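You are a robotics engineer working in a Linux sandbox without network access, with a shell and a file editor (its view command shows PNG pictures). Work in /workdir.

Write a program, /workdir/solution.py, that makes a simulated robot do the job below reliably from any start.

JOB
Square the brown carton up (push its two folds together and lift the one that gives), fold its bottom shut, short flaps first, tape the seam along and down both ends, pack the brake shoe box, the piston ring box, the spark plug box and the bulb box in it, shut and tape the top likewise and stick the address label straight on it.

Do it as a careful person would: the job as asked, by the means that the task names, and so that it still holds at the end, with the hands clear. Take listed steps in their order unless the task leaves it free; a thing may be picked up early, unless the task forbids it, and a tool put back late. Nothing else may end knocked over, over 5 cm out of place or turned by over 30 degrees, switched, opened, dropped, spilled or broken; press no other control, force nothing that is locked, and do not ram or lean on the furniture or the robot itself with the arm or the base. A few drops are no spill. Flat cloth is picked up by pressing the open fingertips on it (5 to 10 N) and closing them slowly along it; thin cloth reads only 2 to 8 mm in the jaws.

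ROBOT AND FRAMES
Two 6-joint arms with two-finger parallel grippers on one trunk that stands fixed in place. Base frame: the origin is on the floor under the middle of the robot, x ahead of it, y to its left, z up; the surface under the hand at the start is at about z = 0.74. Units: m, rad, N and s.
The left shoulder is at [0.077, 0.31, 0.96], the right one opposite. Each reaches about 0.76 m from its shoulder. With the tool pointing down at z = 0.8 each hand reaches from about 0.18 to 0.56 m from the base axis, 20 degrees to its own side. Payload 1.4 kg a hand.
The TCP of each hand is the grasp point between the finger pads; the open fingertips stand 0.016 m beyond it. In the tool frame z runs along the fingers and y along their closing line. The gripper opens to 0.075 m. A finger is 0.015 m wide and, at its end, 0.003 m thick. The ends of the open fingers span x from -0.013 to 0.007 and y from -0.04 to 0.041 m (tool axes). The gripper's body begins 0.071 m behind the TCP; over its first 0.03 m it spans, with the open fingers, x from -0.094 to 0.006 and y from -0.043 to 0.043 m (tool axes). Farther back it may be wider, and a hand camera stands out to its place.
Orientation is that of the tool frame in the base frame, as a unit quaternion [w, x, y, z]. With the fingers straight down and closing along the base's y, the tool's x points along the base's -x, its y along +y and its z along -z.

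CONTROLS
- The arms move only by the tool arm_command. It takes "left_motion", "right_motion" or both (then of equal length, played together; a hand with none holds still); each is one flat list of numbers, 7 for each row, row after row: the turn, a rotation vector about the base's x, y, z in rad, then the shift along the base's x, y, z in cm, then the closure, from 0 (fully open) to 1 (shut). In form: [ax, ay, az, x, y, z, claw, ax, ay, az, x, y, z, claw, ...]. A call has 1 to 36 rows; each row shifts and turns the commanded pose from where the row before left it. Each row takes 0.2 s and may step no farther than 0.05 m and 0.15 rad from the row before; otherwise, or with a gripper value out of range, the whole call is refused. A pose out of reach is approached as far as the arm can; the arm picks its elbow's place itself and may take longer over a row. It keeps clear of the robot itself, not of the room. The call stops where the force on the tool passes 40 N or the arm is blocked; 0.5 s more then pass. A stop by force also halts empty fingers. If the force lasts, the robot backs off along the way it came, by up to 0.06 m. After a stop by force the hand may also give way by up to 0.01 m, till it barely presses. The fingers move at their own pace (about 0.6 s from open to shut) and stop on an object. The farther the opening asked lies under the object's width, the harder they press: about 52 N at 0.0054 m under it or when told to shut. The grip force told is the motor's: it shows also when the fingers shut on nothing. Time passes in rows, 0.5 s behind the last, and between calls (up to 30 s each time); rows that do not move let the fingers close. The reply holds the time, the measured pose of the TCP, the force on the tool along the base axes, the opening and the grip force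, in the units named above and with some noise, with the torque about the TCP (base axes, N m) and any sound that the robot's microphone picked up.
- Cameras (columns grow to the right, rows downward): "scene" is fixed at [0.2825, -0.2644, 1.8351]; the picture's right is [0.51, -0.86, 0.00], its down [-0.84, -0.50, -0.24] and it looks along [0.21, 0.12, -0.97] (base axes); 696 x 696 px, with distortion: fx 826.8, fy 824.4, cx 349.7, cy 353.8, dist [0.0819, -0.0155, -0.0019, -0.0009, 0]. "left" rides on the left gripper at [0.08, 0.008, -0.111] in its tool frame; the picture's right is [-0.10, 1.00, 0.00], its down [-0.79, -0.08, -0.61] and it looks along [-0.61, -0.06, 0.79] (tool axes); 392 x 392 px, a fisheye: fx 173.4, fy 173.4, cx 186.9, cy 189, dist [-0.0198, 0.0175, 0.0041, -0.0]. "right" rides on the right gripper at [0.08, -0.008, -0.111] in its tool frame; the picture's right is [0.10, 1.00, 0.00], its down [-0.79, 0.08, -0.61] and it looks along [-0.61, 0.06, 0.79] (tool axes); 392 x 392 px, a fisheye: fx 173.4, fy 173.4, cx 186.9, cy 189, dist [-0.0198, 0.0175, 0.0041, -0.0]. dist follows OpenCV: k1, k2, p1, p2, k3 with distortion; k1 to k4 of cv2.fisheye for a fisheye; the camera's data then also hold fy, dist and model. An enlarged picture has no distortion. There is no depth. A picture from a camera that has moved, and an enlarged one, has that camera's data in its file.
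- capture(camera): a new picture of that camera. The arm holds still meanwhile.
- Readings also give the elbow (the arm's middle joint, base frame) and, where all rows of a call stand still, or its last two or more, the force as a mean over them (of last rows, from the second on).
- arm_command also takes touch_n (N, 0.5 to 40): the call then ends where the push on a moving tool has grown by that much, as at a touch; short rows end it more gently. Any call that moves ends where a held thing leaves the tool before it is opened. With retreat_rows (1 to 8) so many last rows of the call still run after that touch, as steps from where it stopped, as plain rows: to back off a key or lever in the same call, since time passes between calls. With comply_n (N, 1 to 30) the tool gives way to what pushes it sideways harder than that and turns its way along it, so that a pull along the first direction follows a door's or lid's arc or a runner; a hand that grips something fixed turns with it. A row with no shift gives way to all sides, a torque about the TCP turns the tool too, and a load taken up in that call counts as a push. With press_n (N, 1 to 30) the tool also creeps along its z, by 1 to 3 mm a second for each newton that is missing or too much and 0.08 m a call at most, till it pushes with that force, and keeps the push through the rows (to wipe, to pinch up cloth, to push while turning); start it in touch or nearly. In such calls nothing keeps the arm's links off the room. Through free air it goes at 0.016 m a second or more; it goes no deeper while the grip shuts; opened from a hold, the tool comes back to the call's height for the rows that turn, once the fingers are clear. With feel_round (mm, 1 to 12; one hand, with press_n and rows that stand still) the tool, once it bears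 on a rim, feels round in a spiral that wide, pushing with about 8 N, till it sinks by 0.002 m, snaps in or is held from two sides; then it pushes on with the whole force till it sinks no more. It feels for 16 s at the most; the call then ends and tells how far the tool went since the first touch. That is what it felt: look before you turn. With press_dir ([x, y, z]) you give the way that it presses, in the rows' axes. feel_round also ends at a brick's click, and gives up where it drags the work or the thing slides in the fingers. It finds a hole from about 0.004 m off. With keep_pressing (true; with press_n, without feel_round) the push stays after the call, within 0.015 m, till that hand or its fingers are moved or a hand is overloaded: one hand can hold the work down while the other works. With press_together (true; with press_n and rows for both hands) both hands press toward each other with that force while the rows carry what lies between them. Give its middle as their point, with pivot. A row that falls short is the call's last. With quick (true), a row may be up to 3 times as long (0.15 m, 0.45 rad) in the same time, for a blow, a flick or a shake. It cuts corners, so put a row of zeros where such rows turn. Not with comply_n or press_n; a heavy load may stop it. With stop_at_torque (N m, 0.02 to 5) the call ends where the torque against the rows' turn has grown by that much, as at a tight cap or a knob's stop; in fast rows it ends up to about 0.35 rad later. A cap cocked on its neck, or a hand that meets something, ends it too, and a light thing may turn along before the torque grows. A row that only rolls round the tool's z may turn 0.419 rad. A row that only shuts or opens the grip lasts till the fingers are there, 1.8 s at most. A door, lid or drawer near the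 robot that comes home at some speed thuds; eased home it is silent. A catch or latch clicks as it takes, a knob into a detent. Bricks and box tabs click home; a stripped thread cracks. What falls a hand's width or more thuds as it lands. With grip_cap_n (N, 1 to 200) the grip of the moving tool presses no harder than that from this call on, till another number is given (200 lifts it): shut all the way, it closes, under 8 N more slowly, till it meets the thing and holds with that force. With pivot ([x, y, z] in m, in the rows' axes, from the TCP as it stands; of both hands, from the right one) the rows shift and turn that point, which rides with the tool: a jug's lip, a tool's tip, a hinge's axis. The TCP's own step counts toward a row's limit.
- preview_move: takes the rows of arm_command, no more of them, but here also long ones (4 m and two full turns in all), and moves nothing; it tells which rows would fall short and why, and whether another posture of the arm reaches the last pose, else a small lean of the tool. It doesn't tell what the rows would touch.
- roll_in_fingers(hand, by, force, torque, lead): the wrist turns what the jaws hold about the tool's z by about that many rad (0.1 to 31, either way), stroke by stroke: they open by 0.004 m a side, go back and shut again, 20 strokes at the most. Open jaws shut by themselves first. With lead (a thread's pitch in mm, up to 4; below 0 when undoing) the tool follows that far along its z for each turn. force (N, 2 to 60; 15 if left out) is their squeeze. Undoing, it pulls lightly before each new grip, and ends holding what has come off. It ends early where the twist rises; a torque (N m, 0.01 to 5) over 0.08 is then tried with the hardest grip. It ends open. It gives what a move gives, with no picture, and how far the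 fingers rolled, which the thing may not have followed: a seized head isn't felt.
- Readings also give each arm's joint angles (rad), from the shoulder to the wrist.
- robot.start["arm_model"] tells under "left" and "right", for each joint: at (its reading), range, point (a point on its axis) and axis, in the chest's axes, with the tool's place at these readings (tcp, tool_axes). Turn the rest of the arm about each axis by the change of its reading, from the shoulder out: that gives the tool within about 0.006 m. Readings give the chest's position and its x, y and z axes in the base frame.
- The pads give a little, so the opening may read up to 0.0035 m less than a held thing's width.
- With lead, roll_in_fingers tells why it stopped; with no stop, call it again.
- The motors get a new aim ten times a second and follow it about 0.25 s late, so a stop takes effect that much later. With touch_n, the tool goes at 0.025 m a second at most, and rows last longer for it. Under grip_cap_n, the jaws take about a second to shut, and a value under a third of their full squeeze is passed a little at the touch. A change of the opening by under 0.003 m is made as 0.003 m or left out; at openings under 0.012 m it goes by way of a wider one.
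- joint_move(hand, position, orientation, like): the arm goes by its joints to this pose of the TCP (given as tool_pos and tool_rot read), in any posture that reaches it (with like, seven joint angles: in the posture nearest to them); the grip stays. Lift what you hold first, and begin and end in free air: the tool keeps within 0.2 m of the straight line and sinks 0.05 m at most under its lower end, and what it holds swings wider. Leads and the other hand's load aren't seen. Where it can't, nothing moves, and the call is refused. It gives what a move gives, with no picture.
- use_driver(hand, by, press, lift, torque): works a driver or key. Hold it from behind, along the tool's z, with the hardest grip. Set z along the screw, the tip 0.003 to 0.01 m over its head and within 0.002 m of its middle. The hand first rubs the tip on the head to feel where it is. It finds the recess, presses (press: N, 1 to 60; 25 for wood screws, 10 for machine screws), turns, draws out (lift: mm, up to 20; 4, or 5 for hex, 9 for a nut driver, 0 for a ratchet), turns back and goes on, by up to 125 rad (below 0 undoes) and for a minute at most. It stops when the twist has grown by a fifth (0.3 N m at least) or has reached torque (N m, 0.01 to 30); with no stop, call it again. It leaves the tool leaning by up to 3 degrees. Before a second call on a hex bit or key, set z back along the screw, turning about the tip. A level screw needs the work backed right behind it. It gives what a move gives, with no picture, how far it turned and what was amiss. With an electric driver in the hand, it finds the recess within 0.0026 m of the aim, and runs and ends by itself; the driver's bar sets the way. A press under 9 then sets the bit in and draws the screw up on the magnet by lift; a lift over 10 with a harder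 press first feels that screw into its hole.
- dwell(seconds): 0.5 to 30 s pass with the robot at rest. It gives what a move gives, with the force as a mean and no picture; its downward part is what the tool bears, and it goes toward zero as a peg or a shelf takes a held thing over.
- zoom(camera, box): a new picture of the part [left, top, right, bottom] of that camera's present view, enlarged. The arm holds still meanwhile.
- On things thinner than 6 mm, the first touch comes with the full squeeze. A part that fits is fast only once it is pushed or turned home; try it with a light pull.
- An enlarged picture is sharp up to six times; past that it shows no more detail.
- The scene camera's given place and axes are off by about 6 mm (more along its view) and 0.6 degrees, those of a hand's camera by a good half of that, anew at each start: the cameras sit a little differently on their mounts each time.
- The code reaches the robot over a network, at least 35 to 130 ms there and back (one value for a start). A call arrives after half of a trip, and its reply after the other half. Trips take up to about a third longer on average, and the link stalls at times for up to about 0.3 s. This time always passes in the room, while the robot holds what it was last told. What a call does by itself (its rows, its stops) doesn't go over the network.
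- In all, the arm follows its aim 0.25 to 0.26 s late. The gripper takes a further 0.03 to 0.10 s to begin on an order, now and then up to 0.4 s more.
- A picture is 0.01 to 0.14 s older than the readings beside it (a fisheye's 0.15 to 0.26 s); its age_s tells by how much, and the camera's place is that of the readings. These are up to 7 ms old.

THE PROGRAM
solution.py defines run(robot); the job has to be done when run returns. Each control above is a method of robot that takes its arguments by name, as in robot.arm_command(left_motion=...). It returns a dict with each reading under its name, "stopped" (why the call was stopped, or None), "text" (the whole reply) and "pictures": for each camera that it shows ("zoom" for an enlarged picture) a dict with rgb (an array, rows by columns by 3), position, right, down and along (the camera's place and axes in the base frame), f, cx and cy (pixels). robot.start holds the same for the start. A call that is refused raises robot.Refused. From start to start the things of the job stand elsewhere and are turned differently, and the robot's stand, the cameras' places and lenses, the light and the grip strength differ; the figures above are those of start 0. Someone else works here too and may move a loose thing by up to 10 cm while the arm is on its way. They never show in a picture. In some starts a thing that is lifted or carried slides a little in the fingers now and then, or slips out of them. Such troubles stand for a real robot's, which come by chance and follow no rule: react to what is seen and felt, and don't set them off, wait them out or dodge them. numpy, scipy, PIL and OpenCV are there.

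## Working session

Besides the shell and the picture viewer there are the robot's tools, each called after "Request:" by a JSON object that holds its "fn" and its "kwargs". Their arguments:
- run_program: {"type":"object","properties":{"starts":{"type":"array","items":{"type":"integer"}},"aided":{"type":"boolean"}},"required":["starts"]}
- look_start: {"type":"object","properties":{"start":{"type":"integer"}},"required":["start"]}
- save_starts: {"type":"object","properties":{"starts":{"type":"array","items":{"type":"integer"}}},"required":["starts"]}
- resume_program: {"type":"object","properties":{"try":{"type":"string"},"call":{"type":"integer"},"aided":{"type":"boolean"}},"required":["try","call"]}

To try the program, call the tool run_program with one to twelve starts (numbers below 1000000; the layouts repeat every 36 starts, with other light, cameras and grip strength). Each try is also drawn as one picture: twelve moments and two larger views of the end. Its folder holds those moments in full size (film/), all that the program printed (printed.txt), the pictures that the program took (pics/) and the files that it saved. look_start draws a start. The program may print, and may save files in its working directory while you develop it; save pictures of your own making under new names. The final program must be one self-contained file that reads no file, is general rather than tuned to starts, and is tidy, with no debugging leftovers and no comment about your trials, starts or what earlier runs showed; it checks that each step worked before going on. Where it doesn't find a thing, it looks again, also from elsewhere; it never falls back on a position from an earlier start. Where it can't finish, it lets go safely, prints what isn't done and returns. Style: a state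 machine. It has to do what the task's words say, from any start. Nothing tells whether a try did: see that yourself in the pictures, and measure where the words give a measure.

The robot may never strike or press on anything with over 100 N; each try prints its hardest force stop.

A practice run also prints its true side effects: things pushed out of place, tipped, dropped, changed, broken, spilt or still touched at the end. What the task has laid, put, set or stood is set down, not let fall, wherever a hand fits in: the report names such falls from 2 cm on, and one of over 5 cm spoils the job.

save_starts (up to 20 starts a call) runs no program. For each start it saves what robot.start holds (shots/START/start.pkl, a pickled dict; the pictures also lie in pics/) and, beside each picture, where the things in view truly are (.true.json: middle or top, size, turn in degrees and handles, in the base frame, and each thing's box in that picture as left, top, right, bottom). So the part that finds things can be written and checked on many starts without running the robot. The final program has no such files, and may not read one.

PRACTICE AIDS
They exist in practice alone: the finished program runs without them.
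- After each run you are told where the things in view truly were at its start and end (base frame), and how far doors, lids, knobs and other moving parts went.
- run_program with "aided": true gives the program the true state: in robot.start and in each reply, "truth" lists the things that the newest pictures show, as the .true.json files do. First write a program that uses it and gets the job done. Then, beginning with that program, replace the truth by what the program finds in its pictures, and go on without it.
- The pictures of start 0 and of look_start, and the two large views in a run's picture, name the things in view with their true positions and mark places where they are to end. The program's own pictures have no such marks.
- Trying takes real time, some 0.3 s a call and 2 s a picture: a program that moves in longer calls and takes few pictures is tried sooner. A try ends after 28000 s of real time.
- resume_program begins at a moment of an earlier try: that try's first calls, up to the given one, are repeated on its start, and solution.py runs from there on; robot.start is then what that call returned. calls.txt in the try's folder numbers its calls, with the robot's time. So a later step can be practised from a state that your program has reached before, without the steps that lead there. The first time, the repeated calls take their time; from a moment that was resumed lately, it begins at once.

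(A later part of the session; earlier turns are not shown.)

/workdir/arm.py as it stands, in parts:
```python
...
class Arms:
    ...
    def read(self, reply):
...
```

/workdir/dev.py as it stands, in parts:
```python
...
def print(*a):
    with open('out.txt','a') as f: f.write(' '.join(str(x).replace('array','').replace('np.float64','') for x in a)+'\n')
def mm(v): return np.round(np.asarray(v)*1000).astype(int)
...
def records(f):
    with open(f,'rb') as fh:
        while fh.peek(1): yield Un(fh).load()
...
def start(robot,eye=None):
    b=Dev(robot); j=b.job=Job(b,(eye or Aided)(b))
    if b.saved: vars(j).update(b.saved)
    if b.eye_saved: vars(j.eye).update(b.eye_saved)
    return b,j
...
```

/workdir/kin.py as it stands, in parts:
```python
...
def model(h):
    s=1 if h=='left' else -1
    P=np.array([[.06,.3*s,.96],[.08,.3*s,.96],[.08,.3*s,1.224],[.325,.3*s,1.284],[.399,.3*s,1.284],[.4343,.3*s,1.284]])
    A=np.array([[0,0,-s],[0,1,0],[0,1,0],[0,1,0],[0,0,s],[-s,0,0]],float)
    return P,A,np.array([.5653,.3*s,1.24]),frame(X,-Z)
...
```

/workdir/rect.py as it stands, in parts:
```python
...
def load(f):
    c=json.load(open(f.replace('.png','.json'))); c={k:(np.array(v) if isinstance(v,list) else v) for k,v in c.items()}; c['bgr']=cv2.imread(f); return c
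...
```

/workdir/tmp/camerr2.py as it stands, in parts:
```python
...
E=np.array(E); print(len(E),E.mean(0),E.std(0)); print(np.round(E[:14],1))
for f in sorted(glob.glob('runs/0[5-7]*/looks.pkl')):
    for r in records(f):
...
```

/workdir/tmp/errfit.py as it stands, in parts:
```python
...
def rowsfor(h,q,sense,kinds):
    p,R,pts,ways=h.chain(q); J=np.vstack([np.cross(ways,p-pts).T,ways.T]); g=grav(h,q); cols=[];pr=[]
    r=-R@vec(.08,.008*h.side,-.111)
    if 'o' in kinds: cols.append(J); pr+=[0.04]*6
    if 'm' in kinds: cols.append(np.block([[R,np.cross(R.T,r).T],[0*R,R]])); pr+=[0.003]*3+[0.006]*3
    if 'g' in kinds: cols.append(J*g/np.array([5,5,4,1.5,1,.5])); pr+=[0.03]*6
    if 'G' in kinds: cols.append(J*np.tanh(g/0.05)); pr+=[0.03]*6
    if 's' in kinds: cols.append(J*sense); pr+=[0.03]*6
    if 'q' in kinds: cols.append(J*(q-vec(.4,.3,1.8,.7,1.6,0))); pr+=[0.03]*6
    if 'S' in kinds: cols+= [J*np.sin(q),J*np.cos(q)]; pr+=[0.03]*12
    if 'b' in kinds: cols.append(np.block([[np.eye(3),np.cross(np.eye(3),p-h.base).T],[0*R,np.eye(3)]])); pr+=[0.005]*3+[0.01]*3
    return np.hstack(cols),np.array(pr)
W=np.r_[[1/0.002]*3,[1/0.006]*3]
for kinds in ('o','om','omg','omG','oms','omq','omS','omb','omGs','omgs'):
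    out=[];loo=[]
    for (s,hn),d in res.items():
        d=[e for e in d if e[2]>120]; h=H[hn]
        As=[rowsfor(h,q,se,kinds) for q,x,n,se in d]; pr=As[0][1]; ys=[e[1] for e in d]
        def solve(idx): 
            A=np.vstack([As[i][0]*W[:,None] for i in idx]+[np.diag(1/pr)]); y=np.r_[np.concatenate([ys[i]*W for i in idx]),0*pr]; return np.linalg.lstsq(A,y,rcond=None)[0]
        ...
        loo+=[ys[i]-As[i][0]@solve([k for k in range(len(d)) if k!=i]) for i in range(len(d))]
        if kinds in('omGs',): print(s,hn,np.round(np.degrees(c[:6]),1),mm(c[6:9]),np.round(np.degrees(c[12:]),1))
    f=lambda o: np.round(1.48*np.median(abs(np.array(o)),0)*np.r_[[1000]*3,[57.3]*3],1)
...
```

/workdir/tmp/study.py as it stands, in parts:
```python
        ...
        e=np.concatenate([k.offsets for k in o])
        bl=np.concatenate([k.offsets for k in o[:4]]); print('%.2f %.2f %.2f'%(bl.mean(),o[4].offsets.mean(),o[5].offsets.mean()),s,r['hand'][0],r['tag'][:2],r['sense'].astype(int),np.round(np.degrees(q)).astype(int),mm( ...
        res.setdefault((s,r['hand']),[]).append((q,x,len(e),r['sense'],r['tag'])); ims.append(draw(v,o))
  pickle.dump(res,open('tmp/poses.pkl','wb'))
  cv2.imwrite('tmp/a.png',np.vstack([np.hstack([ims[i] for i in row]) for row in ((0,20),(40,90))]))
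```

Request:
{"fn": "run_program", "kwargs": {"starts": [8,32], "aided": true}}

```text
start 8: the program ran to its end; ended at 148 s after 131 calls; force stops 0; side effects: none; picture: runs/082_start8/film.png
truly, at the start (base frame, m): brown carton middle [0.323, -0.132, 0.742], turned -86.0 degrees; brake shoe box middle [0.281, 0.149, 0.758], turned 123.0 degrees; brown carton inside top [0.278, -0.135, 0.828], turned -86.0 degrees; piston ring box middle [0.446, 0.167, 0.75], turned -174.0 degrees; spark plug box middle [0.58, 0.018, 0.752], turned -55.0 degrees; bulb box middle [0.41, 0.064, 0.759], turned 72.0 degrees; address label middle [0.603, 0.218, 0.815], turned -107.0 degrees; brown carton left wall middle [0.32, -0.097, 0.749], turned to 2.0 degrees (shut 90.0, open 0.0); brown carton left bottom flap middle [0.23, -0.103, 0.749], turned to 0.0 degrees (shut 90.0, open 0.0); brown carton front bottom flap middle [0.229, -0.139, 0.742], turned to 0.0 degrees (shut 90.0, open 0.0); brown carton left top flap middle [0.41, -0.09, 0.749], turned to 0.0 degrees (shut 90.0, open 0.0); brown carton front top flap middle [0.416, -0.125, 0.742], turned to 0.0 degrees (shut 90.0, open 0.0); brown carton back wall middle [0.335, -0.301, 0.752], turned to 178.0 degrees (shut 90.0, open 0.0); brown carton back bottom flap middle [0.241, -0.308, 0.752], turned to 0.0 degrees (shut 90.0, open 0.0); brown carton back top flap middle [0.428, -0.294, 0.752], turned to 0.0 degrees (shut 90.0, open 0.0)
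truly, at the end (base frame, m): brown carton middle [0.323, -0.132, 0.742], turned -86.0 degrees; brake shoe box middle [0.281, 0.149, 0.758], turned 123.0 degrees; brown carton inside top [0.278, -0.135, 0.828], turned -86.0 degrees; piston ring box middle [0.446, 0.167, 0.75], turned -174.0 degrees; spark plug box middle [0.58, 0.018, 0.752], turned -55.0 degrees; bulb box middle [0.41, 0.064, 0.759], turned 72.0 degrees; address label middle [0.603, 0.218, 0.815], turned -107.0 degrees; brown carton back bottom flap middle [0.241, -0.308, 0.752], turned to 0.0 degrees (shut 90.0, open 0.0); brown carton back wall middle [0.335, -0.301, 0.752], turned to 178.0 degrees (shut 90.0, open 0.0); red tape gun middle [0.447, -0.564, 0.769], turned -3.0 degrees; brown carton back top flap middle [0.428, -0.294, 0.752], turned to 0.0 degrees (shut 90.0, open 0.0); brown carton front bottom flap middle [0.229, -0.139, 0.742], turned to 0.0 degrees (shut 90.0, open 0.0)
truly, parts that move: brown carton left wall turns from 90 (shut) to 0 (open) degrees: 2 at the start, 2 to 2 on the way, 2 at the end; brown carton left bottom flap turns from 90 (shut) to 0 (open) degrees: 0 at the start, 0 to 0 on the way, 0 at the end; brown carton front bottom flap turns from 90 (shut) to 0 (open) degrees: 0 at the start, 0 to 0 on the way, 0 at the end; brown carton left top flap turns from 90 (shut) to 0 (open) degrees: 0 at the start, 0 to 0 on the way, 0 at the end; brown carton front top flap turns from 90 (shut) to 0 (open) degrees: 0 at the start, 0 to 0 on the way, 0 at the end; brown carton back wall turns from 90 (shut) to 0 (open) degrees: 178 at the start, 178 to 178 on the way, 178 at the end; brown carton back bottom flap turns from 90 (shut) to 0 (open) degrees: 0 at the start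, 0 to 0 on the way, 0 at the end; brown carton back top flap turns from 90 (shut) to 0 (open) degrees: 0 at the start, 0 to 0 on the way, 0 at the end

start 32: the program ran to its end; ended at 154 s after 131 calls; force stops 0; side effects: none; picture: runs/082_start32/film.png
truly, at the start (base frame, m): brown carton middle [0.417, -0.263, 0.742], turned -85.0 degrees; brake shoe box middle [0.292, 0.103, 0.758], turned 126.0 degrees; brown carton inside top [0.372, -0.267, 0.828], turned -85.0 degrees; piston ring box middle [0.428, 0.148, 0.75], turned -107.0 degrees; spark plug box middle [0.344, -0.057, 0.752], turned -152.0 degrees; bulb box middle [0.453, -0.008, 0.759], turned 84.0 degrees; address label middle [0.599, 0.129, 0.815], turned -56.0 degrees; brown carton left bottom flap middle [0.324, -0.235, 0.749], turned to 0.0 degrees (shut 90.0, open 0.0); brown carton left wall middle [0.414, -0.228, 0.749], turned to 2.0 degrees (shut 90.0, open 0.0); brown carton front bottom flap middle [0.323, -0.271, 0.742], turned to 0.0 degrees (shut 90.0, open 0.0); brown carton left top flap middle [0.503, -0.221, 0.749], turned to 0.0 degrees (shut 90.0, open 0.0); brown carton front top flap middle [0.51, -0.255, 0.742], turned to 0.0 degrees (shut 90.0, open 0.0); brown carton back bottom flap middle [0.337, -0.44, 0.752], turned to 0.0 degrees (shut 90.0, open 0.0); brown carton back wall middle [0.431, -0.432, 0.752], turned to 178.0 degrees (shut 90.0, open 0.0); brown carton back top flap middle [0.524, -0.425, 0.752], turned to 0.0 degrees (shut 90.0, open 0.0); leaflet middle [0.769, -0.204, 0.873], turned -99.0 degrees
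truly, at the end (base frame, m): brown carton middle [0.417, -0.263, 0.742], turned -85.0 degrees; brake shoe box middle [0.292, 0.103, 0.758], turned 126.0 degrees; brown carton inside top [0.372, -0.267, 0.828], turned -85.0 degrees; piston ring box middle [0.428, 0.148, 0.75], turned -107.0 degrees; spark plug box middle [0.344, -0.057, 0.752], turned -152.0 degrees; bulb box middle [0.453, -0.008, 0.759], turned 84.0 degrees; address label middle [0.599, 0.129, 0.815], turned -56.0 degrees; brown carton back bottom flap middle [0.337, -0.44, 0.752], turned to 0.0 degrees (shut 90.0, open 0.0); brown carton back wall middle [0.431, -0.432, 0.752], turned to 178.0 degrees (shut 90.0, open 0.0); brown carton front bottom flap middle [0.323, -0.271, 0.742], turned to 0.0 degrees (shut 90.0, open 0.0); brown carton left bottom flap middle [0.324, -0.235, 0.749], turned to 0.0 degrees (shut 90.0, open 0.0); brown carton back top flap middle [0.524, -0.425, 0.752], turned to 0.0 degrees (shut 90.0, open 0.0); brown carton left wall middle [0.414, -0.228, 0.749], turned to 2.0 degrees (shut 90.0, open 0.0); red tape gun middle [0.504, -0.656, 0.769], turned 22.0 degrees
truly, parts that move: brown carton left bottom flap turns from 90 (shut) to 0 (open) degrees: 0 at the start, 0 to 0 on the way, 0 at the end; brown carton left wall turns from 90 (shut) to 0 (open) degrees: 2 at the start, 2 to 2 on the way, 2 at the end; brown carton front bottom flap turns from 90 (shut) to 0 (open) degrees: 0 at the start, 0 to 0 on the way, 0 at the end; brown carton left top flap turns from 90 (shut) to 0 (open) degrees: 0 at the start, 0 to 0 on the way, 0 at the end; brown carton front top flap turns from 90 (shut) to 0 (open) degrees: 0 at the start, 0 to 0 on the way, 0 at the end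; brown carton back bottom flap turns from 90 (shut) to 0 (open) degrees: 0 at the start, 0 to 0 on the way, 0 at the end; brown carton back wall turns from 90 (shut) to 0 (open) degrees: 178 at the start, 178 to 178 on the way, 178 at the end; brown carton back top flap turns from 90 (shut) to 0 (open) degrees: 0 at the start, 0 to 0 on the way, 0 at the end
```

```bash
cd /workdir; sed -i "s/for s in (20,8,32)/for s in (8,32)/; s/runs\/081_/runs\/082_/; s/(q,x,len(e),r\['sense'\])/(q,x,len(e),r['sense'],r['tag'])/; s/r\['hand'\]\[0\],/r['hand'][0],r['tag'][:2],r['sense'].astype(int),/" tmp/study.py; python3 tmp/study.py | sed 's/  */ /g' | cut -d' ' -f4- | head -42
```

```text
8 l fr [ 1 1 1 -1 -1 -1] [ 9 -8 134 28 87 -45] [ 0 3 12] [ 2.1 -5.3 -2.1] [-4.5 -2.2 3.4] n238/246 0.30 -0.10
8 l st [ 1 1 1 -1 -1 -1] [ 9 -8 134 28 87 -45] [ 2 1 13] [ 2.7 -5.6 -3.1] [-4.7 -2.2 4.6] n235/242 0.28 -0.08
8 l ba [-1 -1 -1 1 1 1] [ 9 -8 134 28 88 -46] [ 2 0 13] [ 2.8 -5.4 -3.6] [-4.5 -2.2 4.9] n228/236 0.23 -0.08
8 l fr [ 1 1 -1 1 -1 -1] [ 24 4 111 37 85 -53] [ 5 1 12] [ 1. -6.5 -1.1] [-5.8 -1.1 3.1] n281/294 0.30 -0.11
8 l st [ 1 1 -1 1 -1 -1] [ 24 4 111 38 85 -53] [ 5 -5 13] [ 1.4 -5.9 -3. ] [-4.7 -1.1 4.7] n272/285 0.29 -0.10
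8 l ba [-1 -1 1 -1 1 1] [ 24 4 111 38 86 -53] [ 3 -7 13] [ 1.4 -5.8 -3.5] [-4.5 -1.3 5.1] n272/285 0.29 -0.09
8 l fr [-1 1 -1 1 1 -1] [ 21 7 109 63 89 -57] [10 -6 5] [-0.8 -5.5 -4.7] [-5.1 -2. 4.8] n153/165 0.21 0.05
8 l st [-1 1 -1 1 1 -1] [ 21 7 109 63 90 -57] [ 8 -5 5] [-0.4 -4.8 -4.7] [-4.5 -1.5 4.7] n152/159 0.25 0.01
8 l ba [ 1 -1 1 -1 -1 1] [ 21 7 109 62 89 -58] [ 9 -3 5] [-0.2 -4.9 -4.5] [-4.7 -1.3 4.6] n153/163 0.23 0.04
8 l fr [ 1 -1 1 -1 1 1] [ 49 5 115 50 97 -43] [ 3 -5 7] [-0.2 -3. -4.7] [-2.8 -1.1 4.7] n214/226 0.28 -0.09
8 l st [ 1 -1 1 -1 1 1] [ 49 5 115 49 98 -42] [ 0 -15 6] [-0.8 -5. -4.2] [-4.7 -1.7 4.1] n233/239 0.45 -0.17
8 l ba [-1 1 -1 1 -1 -1] [ 49 5 115 49 98 -41] [ 0 -14 7] [-1.2 -4.9 -4.2] [-4.7 -2.1 4. ] n221/233 0.35 -0.10
8 l fr [ 1 1 -1 1 1 1] [ 58 15 102 57 118 -11] [ -3 -15 6] [-0.5 -1.8 -5.2] [-1.4 -3.5 4. ] n292/306 0.36 -0.12
8 l st [ 1 1 -1 1 1 1] [ 58 15 102 57 119 -9] [ -4 -14 7] [-0.4 -2.9 -3.6] [-2.5 -3.1 2.4] n285/307 0.33 -0.08
8 l ba [-1 -1 1 -1 -1 -1] [ 58 15 102 57 120 -9] [ -6 -15 7] [-0.4 -3.3 -3.9] [-2.7 -3.5 2.6] n287/307 0.35 -0.12
8 l fr [-1 -1 1 -1 -1 1] [ 18 -12 127 38 64 28] [-3 -2 3] [ 2.6 -7.4 -3.3] [-0.9 -4.3 7.2] n320/346 0.30 -0.07
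8 l st [-1 -1 1 -1 -1 1] [ 18 -12 127 38 63 29] [-5 -3 4] [ 1.4 -7.1 -3. ] [ 0.2 -4.1 6.6] n329/343 0.31 -0.11
8 l ba [ 1 1 -1 1 1 -1] [ 18 -11 128 38 63 29] [-3 -2 3] [ 1.2 -7. -2.7] [ 0.3 -4.3 6.3] n323/337 0.29 -0.12
8 l fr [ 1 1 1 -1 1 1] [ 23 -2 143 -3 82 69] [-15 -5 5] [ 4. -5.1 -4.1] [ 1.4 -2.2 7.1] n227/242 0.37 -0.20
8 l st [ 1 1 1 -1 1 1] [ 23 -1 143 -5 82 70] [-8 -8 10] [ 2.6 -6.2 -1.9] [ 3.1 -3.4 5.2] n206/215 0.35 -0.21
8 l ba [-1 -1 -1 1 -1 -1] [ 23 -2 143 -4 82 71] [-9 -9 9] [ 2.6 -6.3 -1.9] [ 3.1 -3.4 5.4] n202/210 0.34 -0.30
8 l fr [ 1 1 -1 1 1 1] [49 40 66 65 92 92] [ -2 -17 7] [-4.7 -7.4 -5.1] [ 8.6 -1.4 5.2] n248/267 0.40 0.00
8 l st [ 1 1 -1 1 1 1] [49 40 66 68 92 92] [-13 -14 3] [-1.9 -4.6 -5. ] [ 4.7 -1.6 5. ] n229/254 0.43 0.01
8 l ba [-1 -1 1 -1 -1 -1] [48 42 66 68 92 93] [-12 -14 1] [-1.5 -4.6 -4.9] [ 4.5 -1.8 4.9] n212/235 0.41 -0.04
8 l fr [-1 -1 1 -1 -1 -1] [ 10 12 113 35 71 -75] [ 3 -3 9] [ 1.5 -4.8 -0.9] [-4. 0.9 3. ] n279/297 0.33 -0.05
8 l st [-1 -1 1 -1 -1 -1] [ 10 12 113 35 71 -77] [ 7 -3 11] [ 1.9 -6.4 -3.4] [-4.5 0.7 6. ] n267/283 0.34 -0.05
8 l ba [ 1 1 -1 1 1 1] [ 10 12 113 35 71 -77] [ 7 -1 11] [ 1.9 -6.4 -3.4] [-4.6 0.7 5.9] n272/286 0.34 -0.06
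8 r fr [ 1 1 1 -1 1 1] [ 53 -13 123 28 98 22] [ 9 -12 -9] [-4.5 -0.2 0.6] [ 2.7 2.3 -2.7] n171/179 0.28 -0.10
8 r st [ 1 1 1 -1 1 1] [ 54 -12 123 27 98 22] [ 7 -8 -9] [-3.7 -0.2 1.6] [ 1.6 2. -3.1] n175/181 0.26 -0.11
8 r ba [-1 -1 -1 1 -1 -1] [ 53 -14 124 27 98 22] [ 5 -6 -10] [-3.9 -0.2 1.5] [ 1.7 2.1 -3.2] n166/173 0.33 -0.11
8 r fr [-1 1 -1 1 -1 1] [ 52 15 106 36 95 83] [ 3 -9 -5] [-4.3 -1.2 4.3] [ 2.3 -1.4 -5.6] n282/316 0.35 -0.11
8 r st [-1 1 -1 1 -1 1] [ 52 15 106 36 95 85] [ 4 -8 -7] [-3.8 -0.1 2.4] [ 2.7 -1.1 -3.4] n266/307 0.31 -0.10
8 r ba [ 1 -1 1 -1 1 -1] [ 52 16 105 36 95 85] [ 5 -9 -8] [-3.7 0.2 2. ] [ 2.8 -0.9 -2.9] n261/304 0.30 -0.11
8 r fr [-1 1 -1 1 1 -1] [49 40 65 62 99 69] [6 4 0] [ 0.1 -1. 0.9] [-0.7 -0.8 -0.9] n266/300 0.27 -0.12
8 r st [-1 1 -1 1 1 -1] [49 40 65 65 99 68] [ 3 -7 -4] [-3.4 0.7 2.8] [ 2.8 -0.1 -3.5] n292/330 0.29 -0.03
8 r ba [ 1 -1 1 -1 -1 1] [49 41 65 64 99 68] [ 5 -10 -6] [-3.7 0.8 2.6] [ 3.1 -0.2 -3.3] n273/318 0.29 -0.04
8 r fr [ 1 -1 1 -1 -1 -1] [58 33 76 53 96 -1] [ 5 -10 -6] [-3.5 0.4 0.1] [ 1.3 3.1 -0.9] n187/195 0.33 -0.14
8 r st [ 1 -1 1 -1 -1 -1] [58 33 76 52 96 -2] [ 7 -8 -5] [-3.9 0.2 2.3] [ 0.8 3.2 -3.1] n181/193 0.28 -0.11
8 r ba [-1 1 -1 1 1 1] [58 31 76 53 95 -2] [ 5 -6 -4] [-3.7 0.2 2.8] [ 0.6 2.9 -3.5] n177/191 0.32 -0.08
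8 r fr [-1 1 -1 1 0 -1] [ 50 40 67 64 95 -17] [2 4 0] [-1.7 -0.2 1.3] [ 0.6 1.3 -1.6] n189/200 0.34 -0.26
8 r st [-1 1 -1 1 0 -1] [ 50 41 67 65 95 -19] [ 2 -5 -2] [-3.4 0.8 2.9] [ 0.2 3. -3.4] n172/194 0.38 -0.22
8 r ba [ 1 -1 1 -1 -1 1] [ 50 41 67 65 96 -18] [ 4 -7 -3] [-3.6 0.9 2.9] [ 0.3 3.3 -3.4] n173/181 0.45 -0.24
```

```bash
cd /workdir; python3 - <<'P'
s=open('tmp/errfit.py').read()
s=s.replace("d=[e for e in d if e[2]>120]","d=[(a[0],(a[1]+b[1])/2,a[2],a[3]) for a,b in zip(d[1::3],d[2::3]) if a[2]>120]")
s=s.replace("('o','om','omg','omG','oms','omq','omS','omb','omGs','omgs')","('o','om','omg','omG','omq','omS','omb','omgb')").replace("if kinds in('omGs',)","if kinds in('om','omg')")
open('tmp/errfit.py','w').write(s)
P
python3 tmp/errfit.py; python3 -c "
import pickle; m=pickle.load(open('runs/081_start8/model.pkl','rb')); print(m['left'])"
```

```text
o [3.1 5.5 2.3 0.2 0.4 0.2] [3.5 6.2 2.6 0.2 0.4 0.2]
8 left [ 2.3 -1.7  2.4 -5.1  2.3 -2.5] [ 3 -1 -7] []
8 right [-0.2  1.3 -1.6  3.1  1.3 -3. ] [-3  0  4] []
32 left [ 0.6 -0.7  1.5 -2.6  0.3  2.5] [-2  0 -6] []
32 right [-0.7  1.1 -1.2  1.8 -0.5 -1.9] [ 5  2 -4] []
om [2.2 2.4 2.4 0.2 0.4 0.2] [2.8 2.9 2.9 0.2 0.5 0.2]
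8 left [ 2.4 -3.   3.1 -4.8  2.4 -2.4] [ 3  0 -6] [ 0.   0.9 -0.5 -0.1  1.9  0. ]
8 right [-0.2  2.5 -1.5  3.   1.2 -3. ] [-3  0  2] [ 0.  -0.6 -0.1 -0.4 -0.3 -0. ]
32 left [ 0.7 -1.9  1.5 -2.4  0.3  2.6] [-3  0 -5] [-0.   0.8  0.1 -0.4  1.7 -0. ]
32 right [-0.7  1.3 -1.4  1.8 -0.5 -1.9] [ 5  2 -4] [ 0.  -0.1  0.1  0.5  0.4 -0. ]
omg [1.6 2.3 2.1 0.4 0.3 0.2] [2.4 3.4 2.6 0.5 0.3 0.2]
omG [1.9 2.3 2.3 0.2 0.3 0.2] [2.4 2.9 2.8 0.3 0.5 0.2]
omq [1.6 1.9 1.9 0.3 0.3 0.2] [2.5 2.7 2.3 0.4 0.4 0.2]
omS [1.4 1.7 1.6 0.3 0.3 0.2] [2.2 2.5 1.9 0.5 0.4 0.3]
omb [0.8 0.9 0.6 0.1 0.2 0.1] [1.1 1.2 1.  0.1 0.2 0.1]
omgb [0.9 1.  0.5 0.1 0.2 0.1] [1.2 1.3 0.8 0.2 0.3 0.1]
raw [4.7 7.1 7.1 2.5 2.1 2.9]
{'at': [-0.54419, 0.10891, 0.0, 1.67307, 1.3645, 1.58144, -0.52761], 'range': [[-2.58309, 3.01942], [-1.53589, 2.05949], [0.0, 0.0], [0.03491, 3.05433], [-1.53589, 1.53589], [0.03491, 3.10669], [-2.05949, 2.05949]], 'point': [[0.06, 0.3, -0.0409], [0.0771, 0.3103, 0.0], [0.0771, 0.3103, 0.0], [0.1017, 0.3252, 0.2624], [0.3174, 0.4557, 0.2698], [0.3509, 0.476, 0.1956], [0.3167, 0.4558, 0.1605]], 'axis': [[0.0, 0.0, -1.0], [-0.5177, 0.8556, 0.0], [0.0, 0.0, 0.0], [-0.5177, 0.8556, 0.0], [-0.5177, 0.8556, 0.0], [0.8556, 0.5177, -0.0048], [0.0096, -0.0065, 0.9999]], 'slides': [False, False, False, False, False, False, False], 'tcp': [0.2715, 0.4559, 0.0299], 'tool_axes': [[-0.9998, -0.0166, 0.0095], [-0.0165, 0.9998, 0.0067], [-0.0096, 0.0065, -0.9999]]}
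```

```bash
cd /workdir; python3 - <<'P'
s=open('tmp/errfit.py').read()
s=s.replace("    return np.hstack(cols)","    if 't' in kinds: cols.append(np.vstack([np.eye(3),0*R])); pr+=[0.02]*3\n    return np.hstack(cols)")
s=s.replace("pr+=[0.005]*3+[0.01]*3","pr+=[0.02]*3+[0.01]*3")
s=s.replace("('o','om','omg','omG','omq','omS','omb','omgb')","('ot','omt','omb','omgt','omqt')").replace("if kinds in('om','omg'): print(s,hn,np.round(np.degrees(c[:6]),1),mm(c[6:9]),np.round(np.degrees(c[12:]),1))","""if kinds in('omt','omb'):
            st=pickle.load(open('shots/%d/start.pkl'%s,'rb')); w,x,y,z=st[hn+'_tool_rot']; q0=h.solve(np.array(st[hn+'_tool_pos']),Rotation.from_quat([x,y,z,w]).as_matrix()); A=rowsfor(h,q0,0,kinds)[0]; cc=c.copy(); cc[6:12]=0
            print(s,hn,np.round(np.degrees(c[:6]),1),mm(c[6:9]),np.round(np.degrees(c[9:12]),1),mm(c[12:15]),np.round(np.degrees(c[15:]),1),'at start',mm((A@cc)[:3]))""")
open('tmp/errfit.py','w').write(s)
P
python3 tmp/errfit.py
```

```text
ot [1.7 2.4 1.6 0.2 0.2 0.2] [2.4 3.  1.8 0.2 0.3 0.2]
8 left [ 0.2  0.5 -1.2 -3.6  1.8 -4.4] [3 3 0] [-0.2 -0.1  0. ] [-22  -5   1] [] at start [-6 13  2]
8 right [ 0.6 -0.2  0.2  3.   1.5 -2.3] [-2  1  0] [-0.3  0.  -0.1] [11  3 -4] [] at start [ 0 -6 -3]
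32 left [-0.7  0.9 -0.8 -2.1 -0.1  1.4] [-3  2 -1] [ 0.1 -0.  -0.1] [-15   0   3] [] at start [-5  6  0]
32 right [-0.1  0.5  0.5  0.8 -0.4 -1.4] [ 4  2 -4] [-0.1  0.1 -0.1] [ 5 -1  4] [] at start [ 0 -1  0]
omt [0.8 1.1 0.9 0.1 0.2 0.1] [1.3 1.6 1.2 0.2 0.2 0.1]
8 left [ 0.2  0.7 -1.2 -3.5  1.6 -4.4] [3 3 0] [-0.1 -0.1  0. ] [-21  -5   0] [ 0.1 -0.4 -0. ] at start [-6 12  2]
8 right [ 0.6 -0.3  0.2  3.   1.7 -2.4] [-2  1  0] [-0.3  0.  -0.1] [11  3 -4] [-0.   0.3  0. ] at start [ 0 -7 -3]
32 left [-0.5  0.7 -0.7 -2.  -0.5  1.7] [-3  2 -1] [ 0.1 -0.1 -0.1] [-13   1   2] [ 0.5 -0.3  0. ] at start [-3  4  2]
32 right [-0.1  0.7  0.5  0.8 -0.4 -1.3] [ 4  2 -4] [-0.1  0.1 -0.1] [ 6 -1  4] [ 0.1 -0.2 -0. ] at start [ 0 -1  0]
omb [0.7 1.  0.7 0.1 0.2 0.1] [1.  1.4 0.9 0.1 0.2 0.1]
omgt [0.9 1.1 0.8 0.1 0.2 0.1] [1.4 1.5 0.8 0.2 0.3 0.1]
omqt [0.8 1.  0.8 0.1 0.2 0.1] [1.5 1.4 0.9 0.2 0.3 0.1]
raw [4.7 7.1 7.1 2.5 2.1 2.9]
```

```bash
cd /workdir; ls runs/*/looks.pkl | tr '\n' ' '; python3 - <<'P'
from dev import *
from builtins import print
ims=[]
want={'06':None}
allr=[]
for f in sorted(glob.glob('runs/0[5-7]*/looks.pkl')):
    for r in records(f):
        if r['what'] in('carton','moved'): allr.append((f[5:8],r))
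seen=set()
for f,r in allr:
    t=r['true']; key=(r['what'],r['state'],r['strokes'],type(t).__name__,tuple(int(a//40) for a in t.angle.values()) if isinstance(t,Box) else int(t.angle//40))
    if key in seen: continue
    seen.add(key); im=cv2.resize(cv2.imdecode(r['pic']['rgb'],1)[...,::-1],(300,300),interpolation=cv2.INTER_AREA).copy()
    cv2.putText(im,'%s %d %s %s'%(f,r['n'],r['what'][0],r['state']),(3,14),0,0.5,(0,255,255)); ims.append(im)
print(len(allr),len(ims)); ims=ims[:30]
while len(ims)%6: ims.append(ims[0]*0)
cv2.imwrite('tmp/a.png',np.vstack([np.hstack(ims[i:i+6]) for i in range(0,len(ims),6)]))
P
```

```text
runs/058_start20/looks.pkl runs/064_start20/looks.pkl runs/065_start20/looks.pkl runs/067_start20/looks.pkl runs/069_start20/looks.pkl runs/072_start20/looks.pkl runs/076_start20/looks.pkl runs/078_start20/looks.pkl runs/079_start20/looks.pkl runs/081_start20/looks.pkl runs/081_start32/looks.pkl runs/081_start8/looks.pkl runs/082_start32/looks.pkl runs/082_start8/looks.pkl 56 32
```

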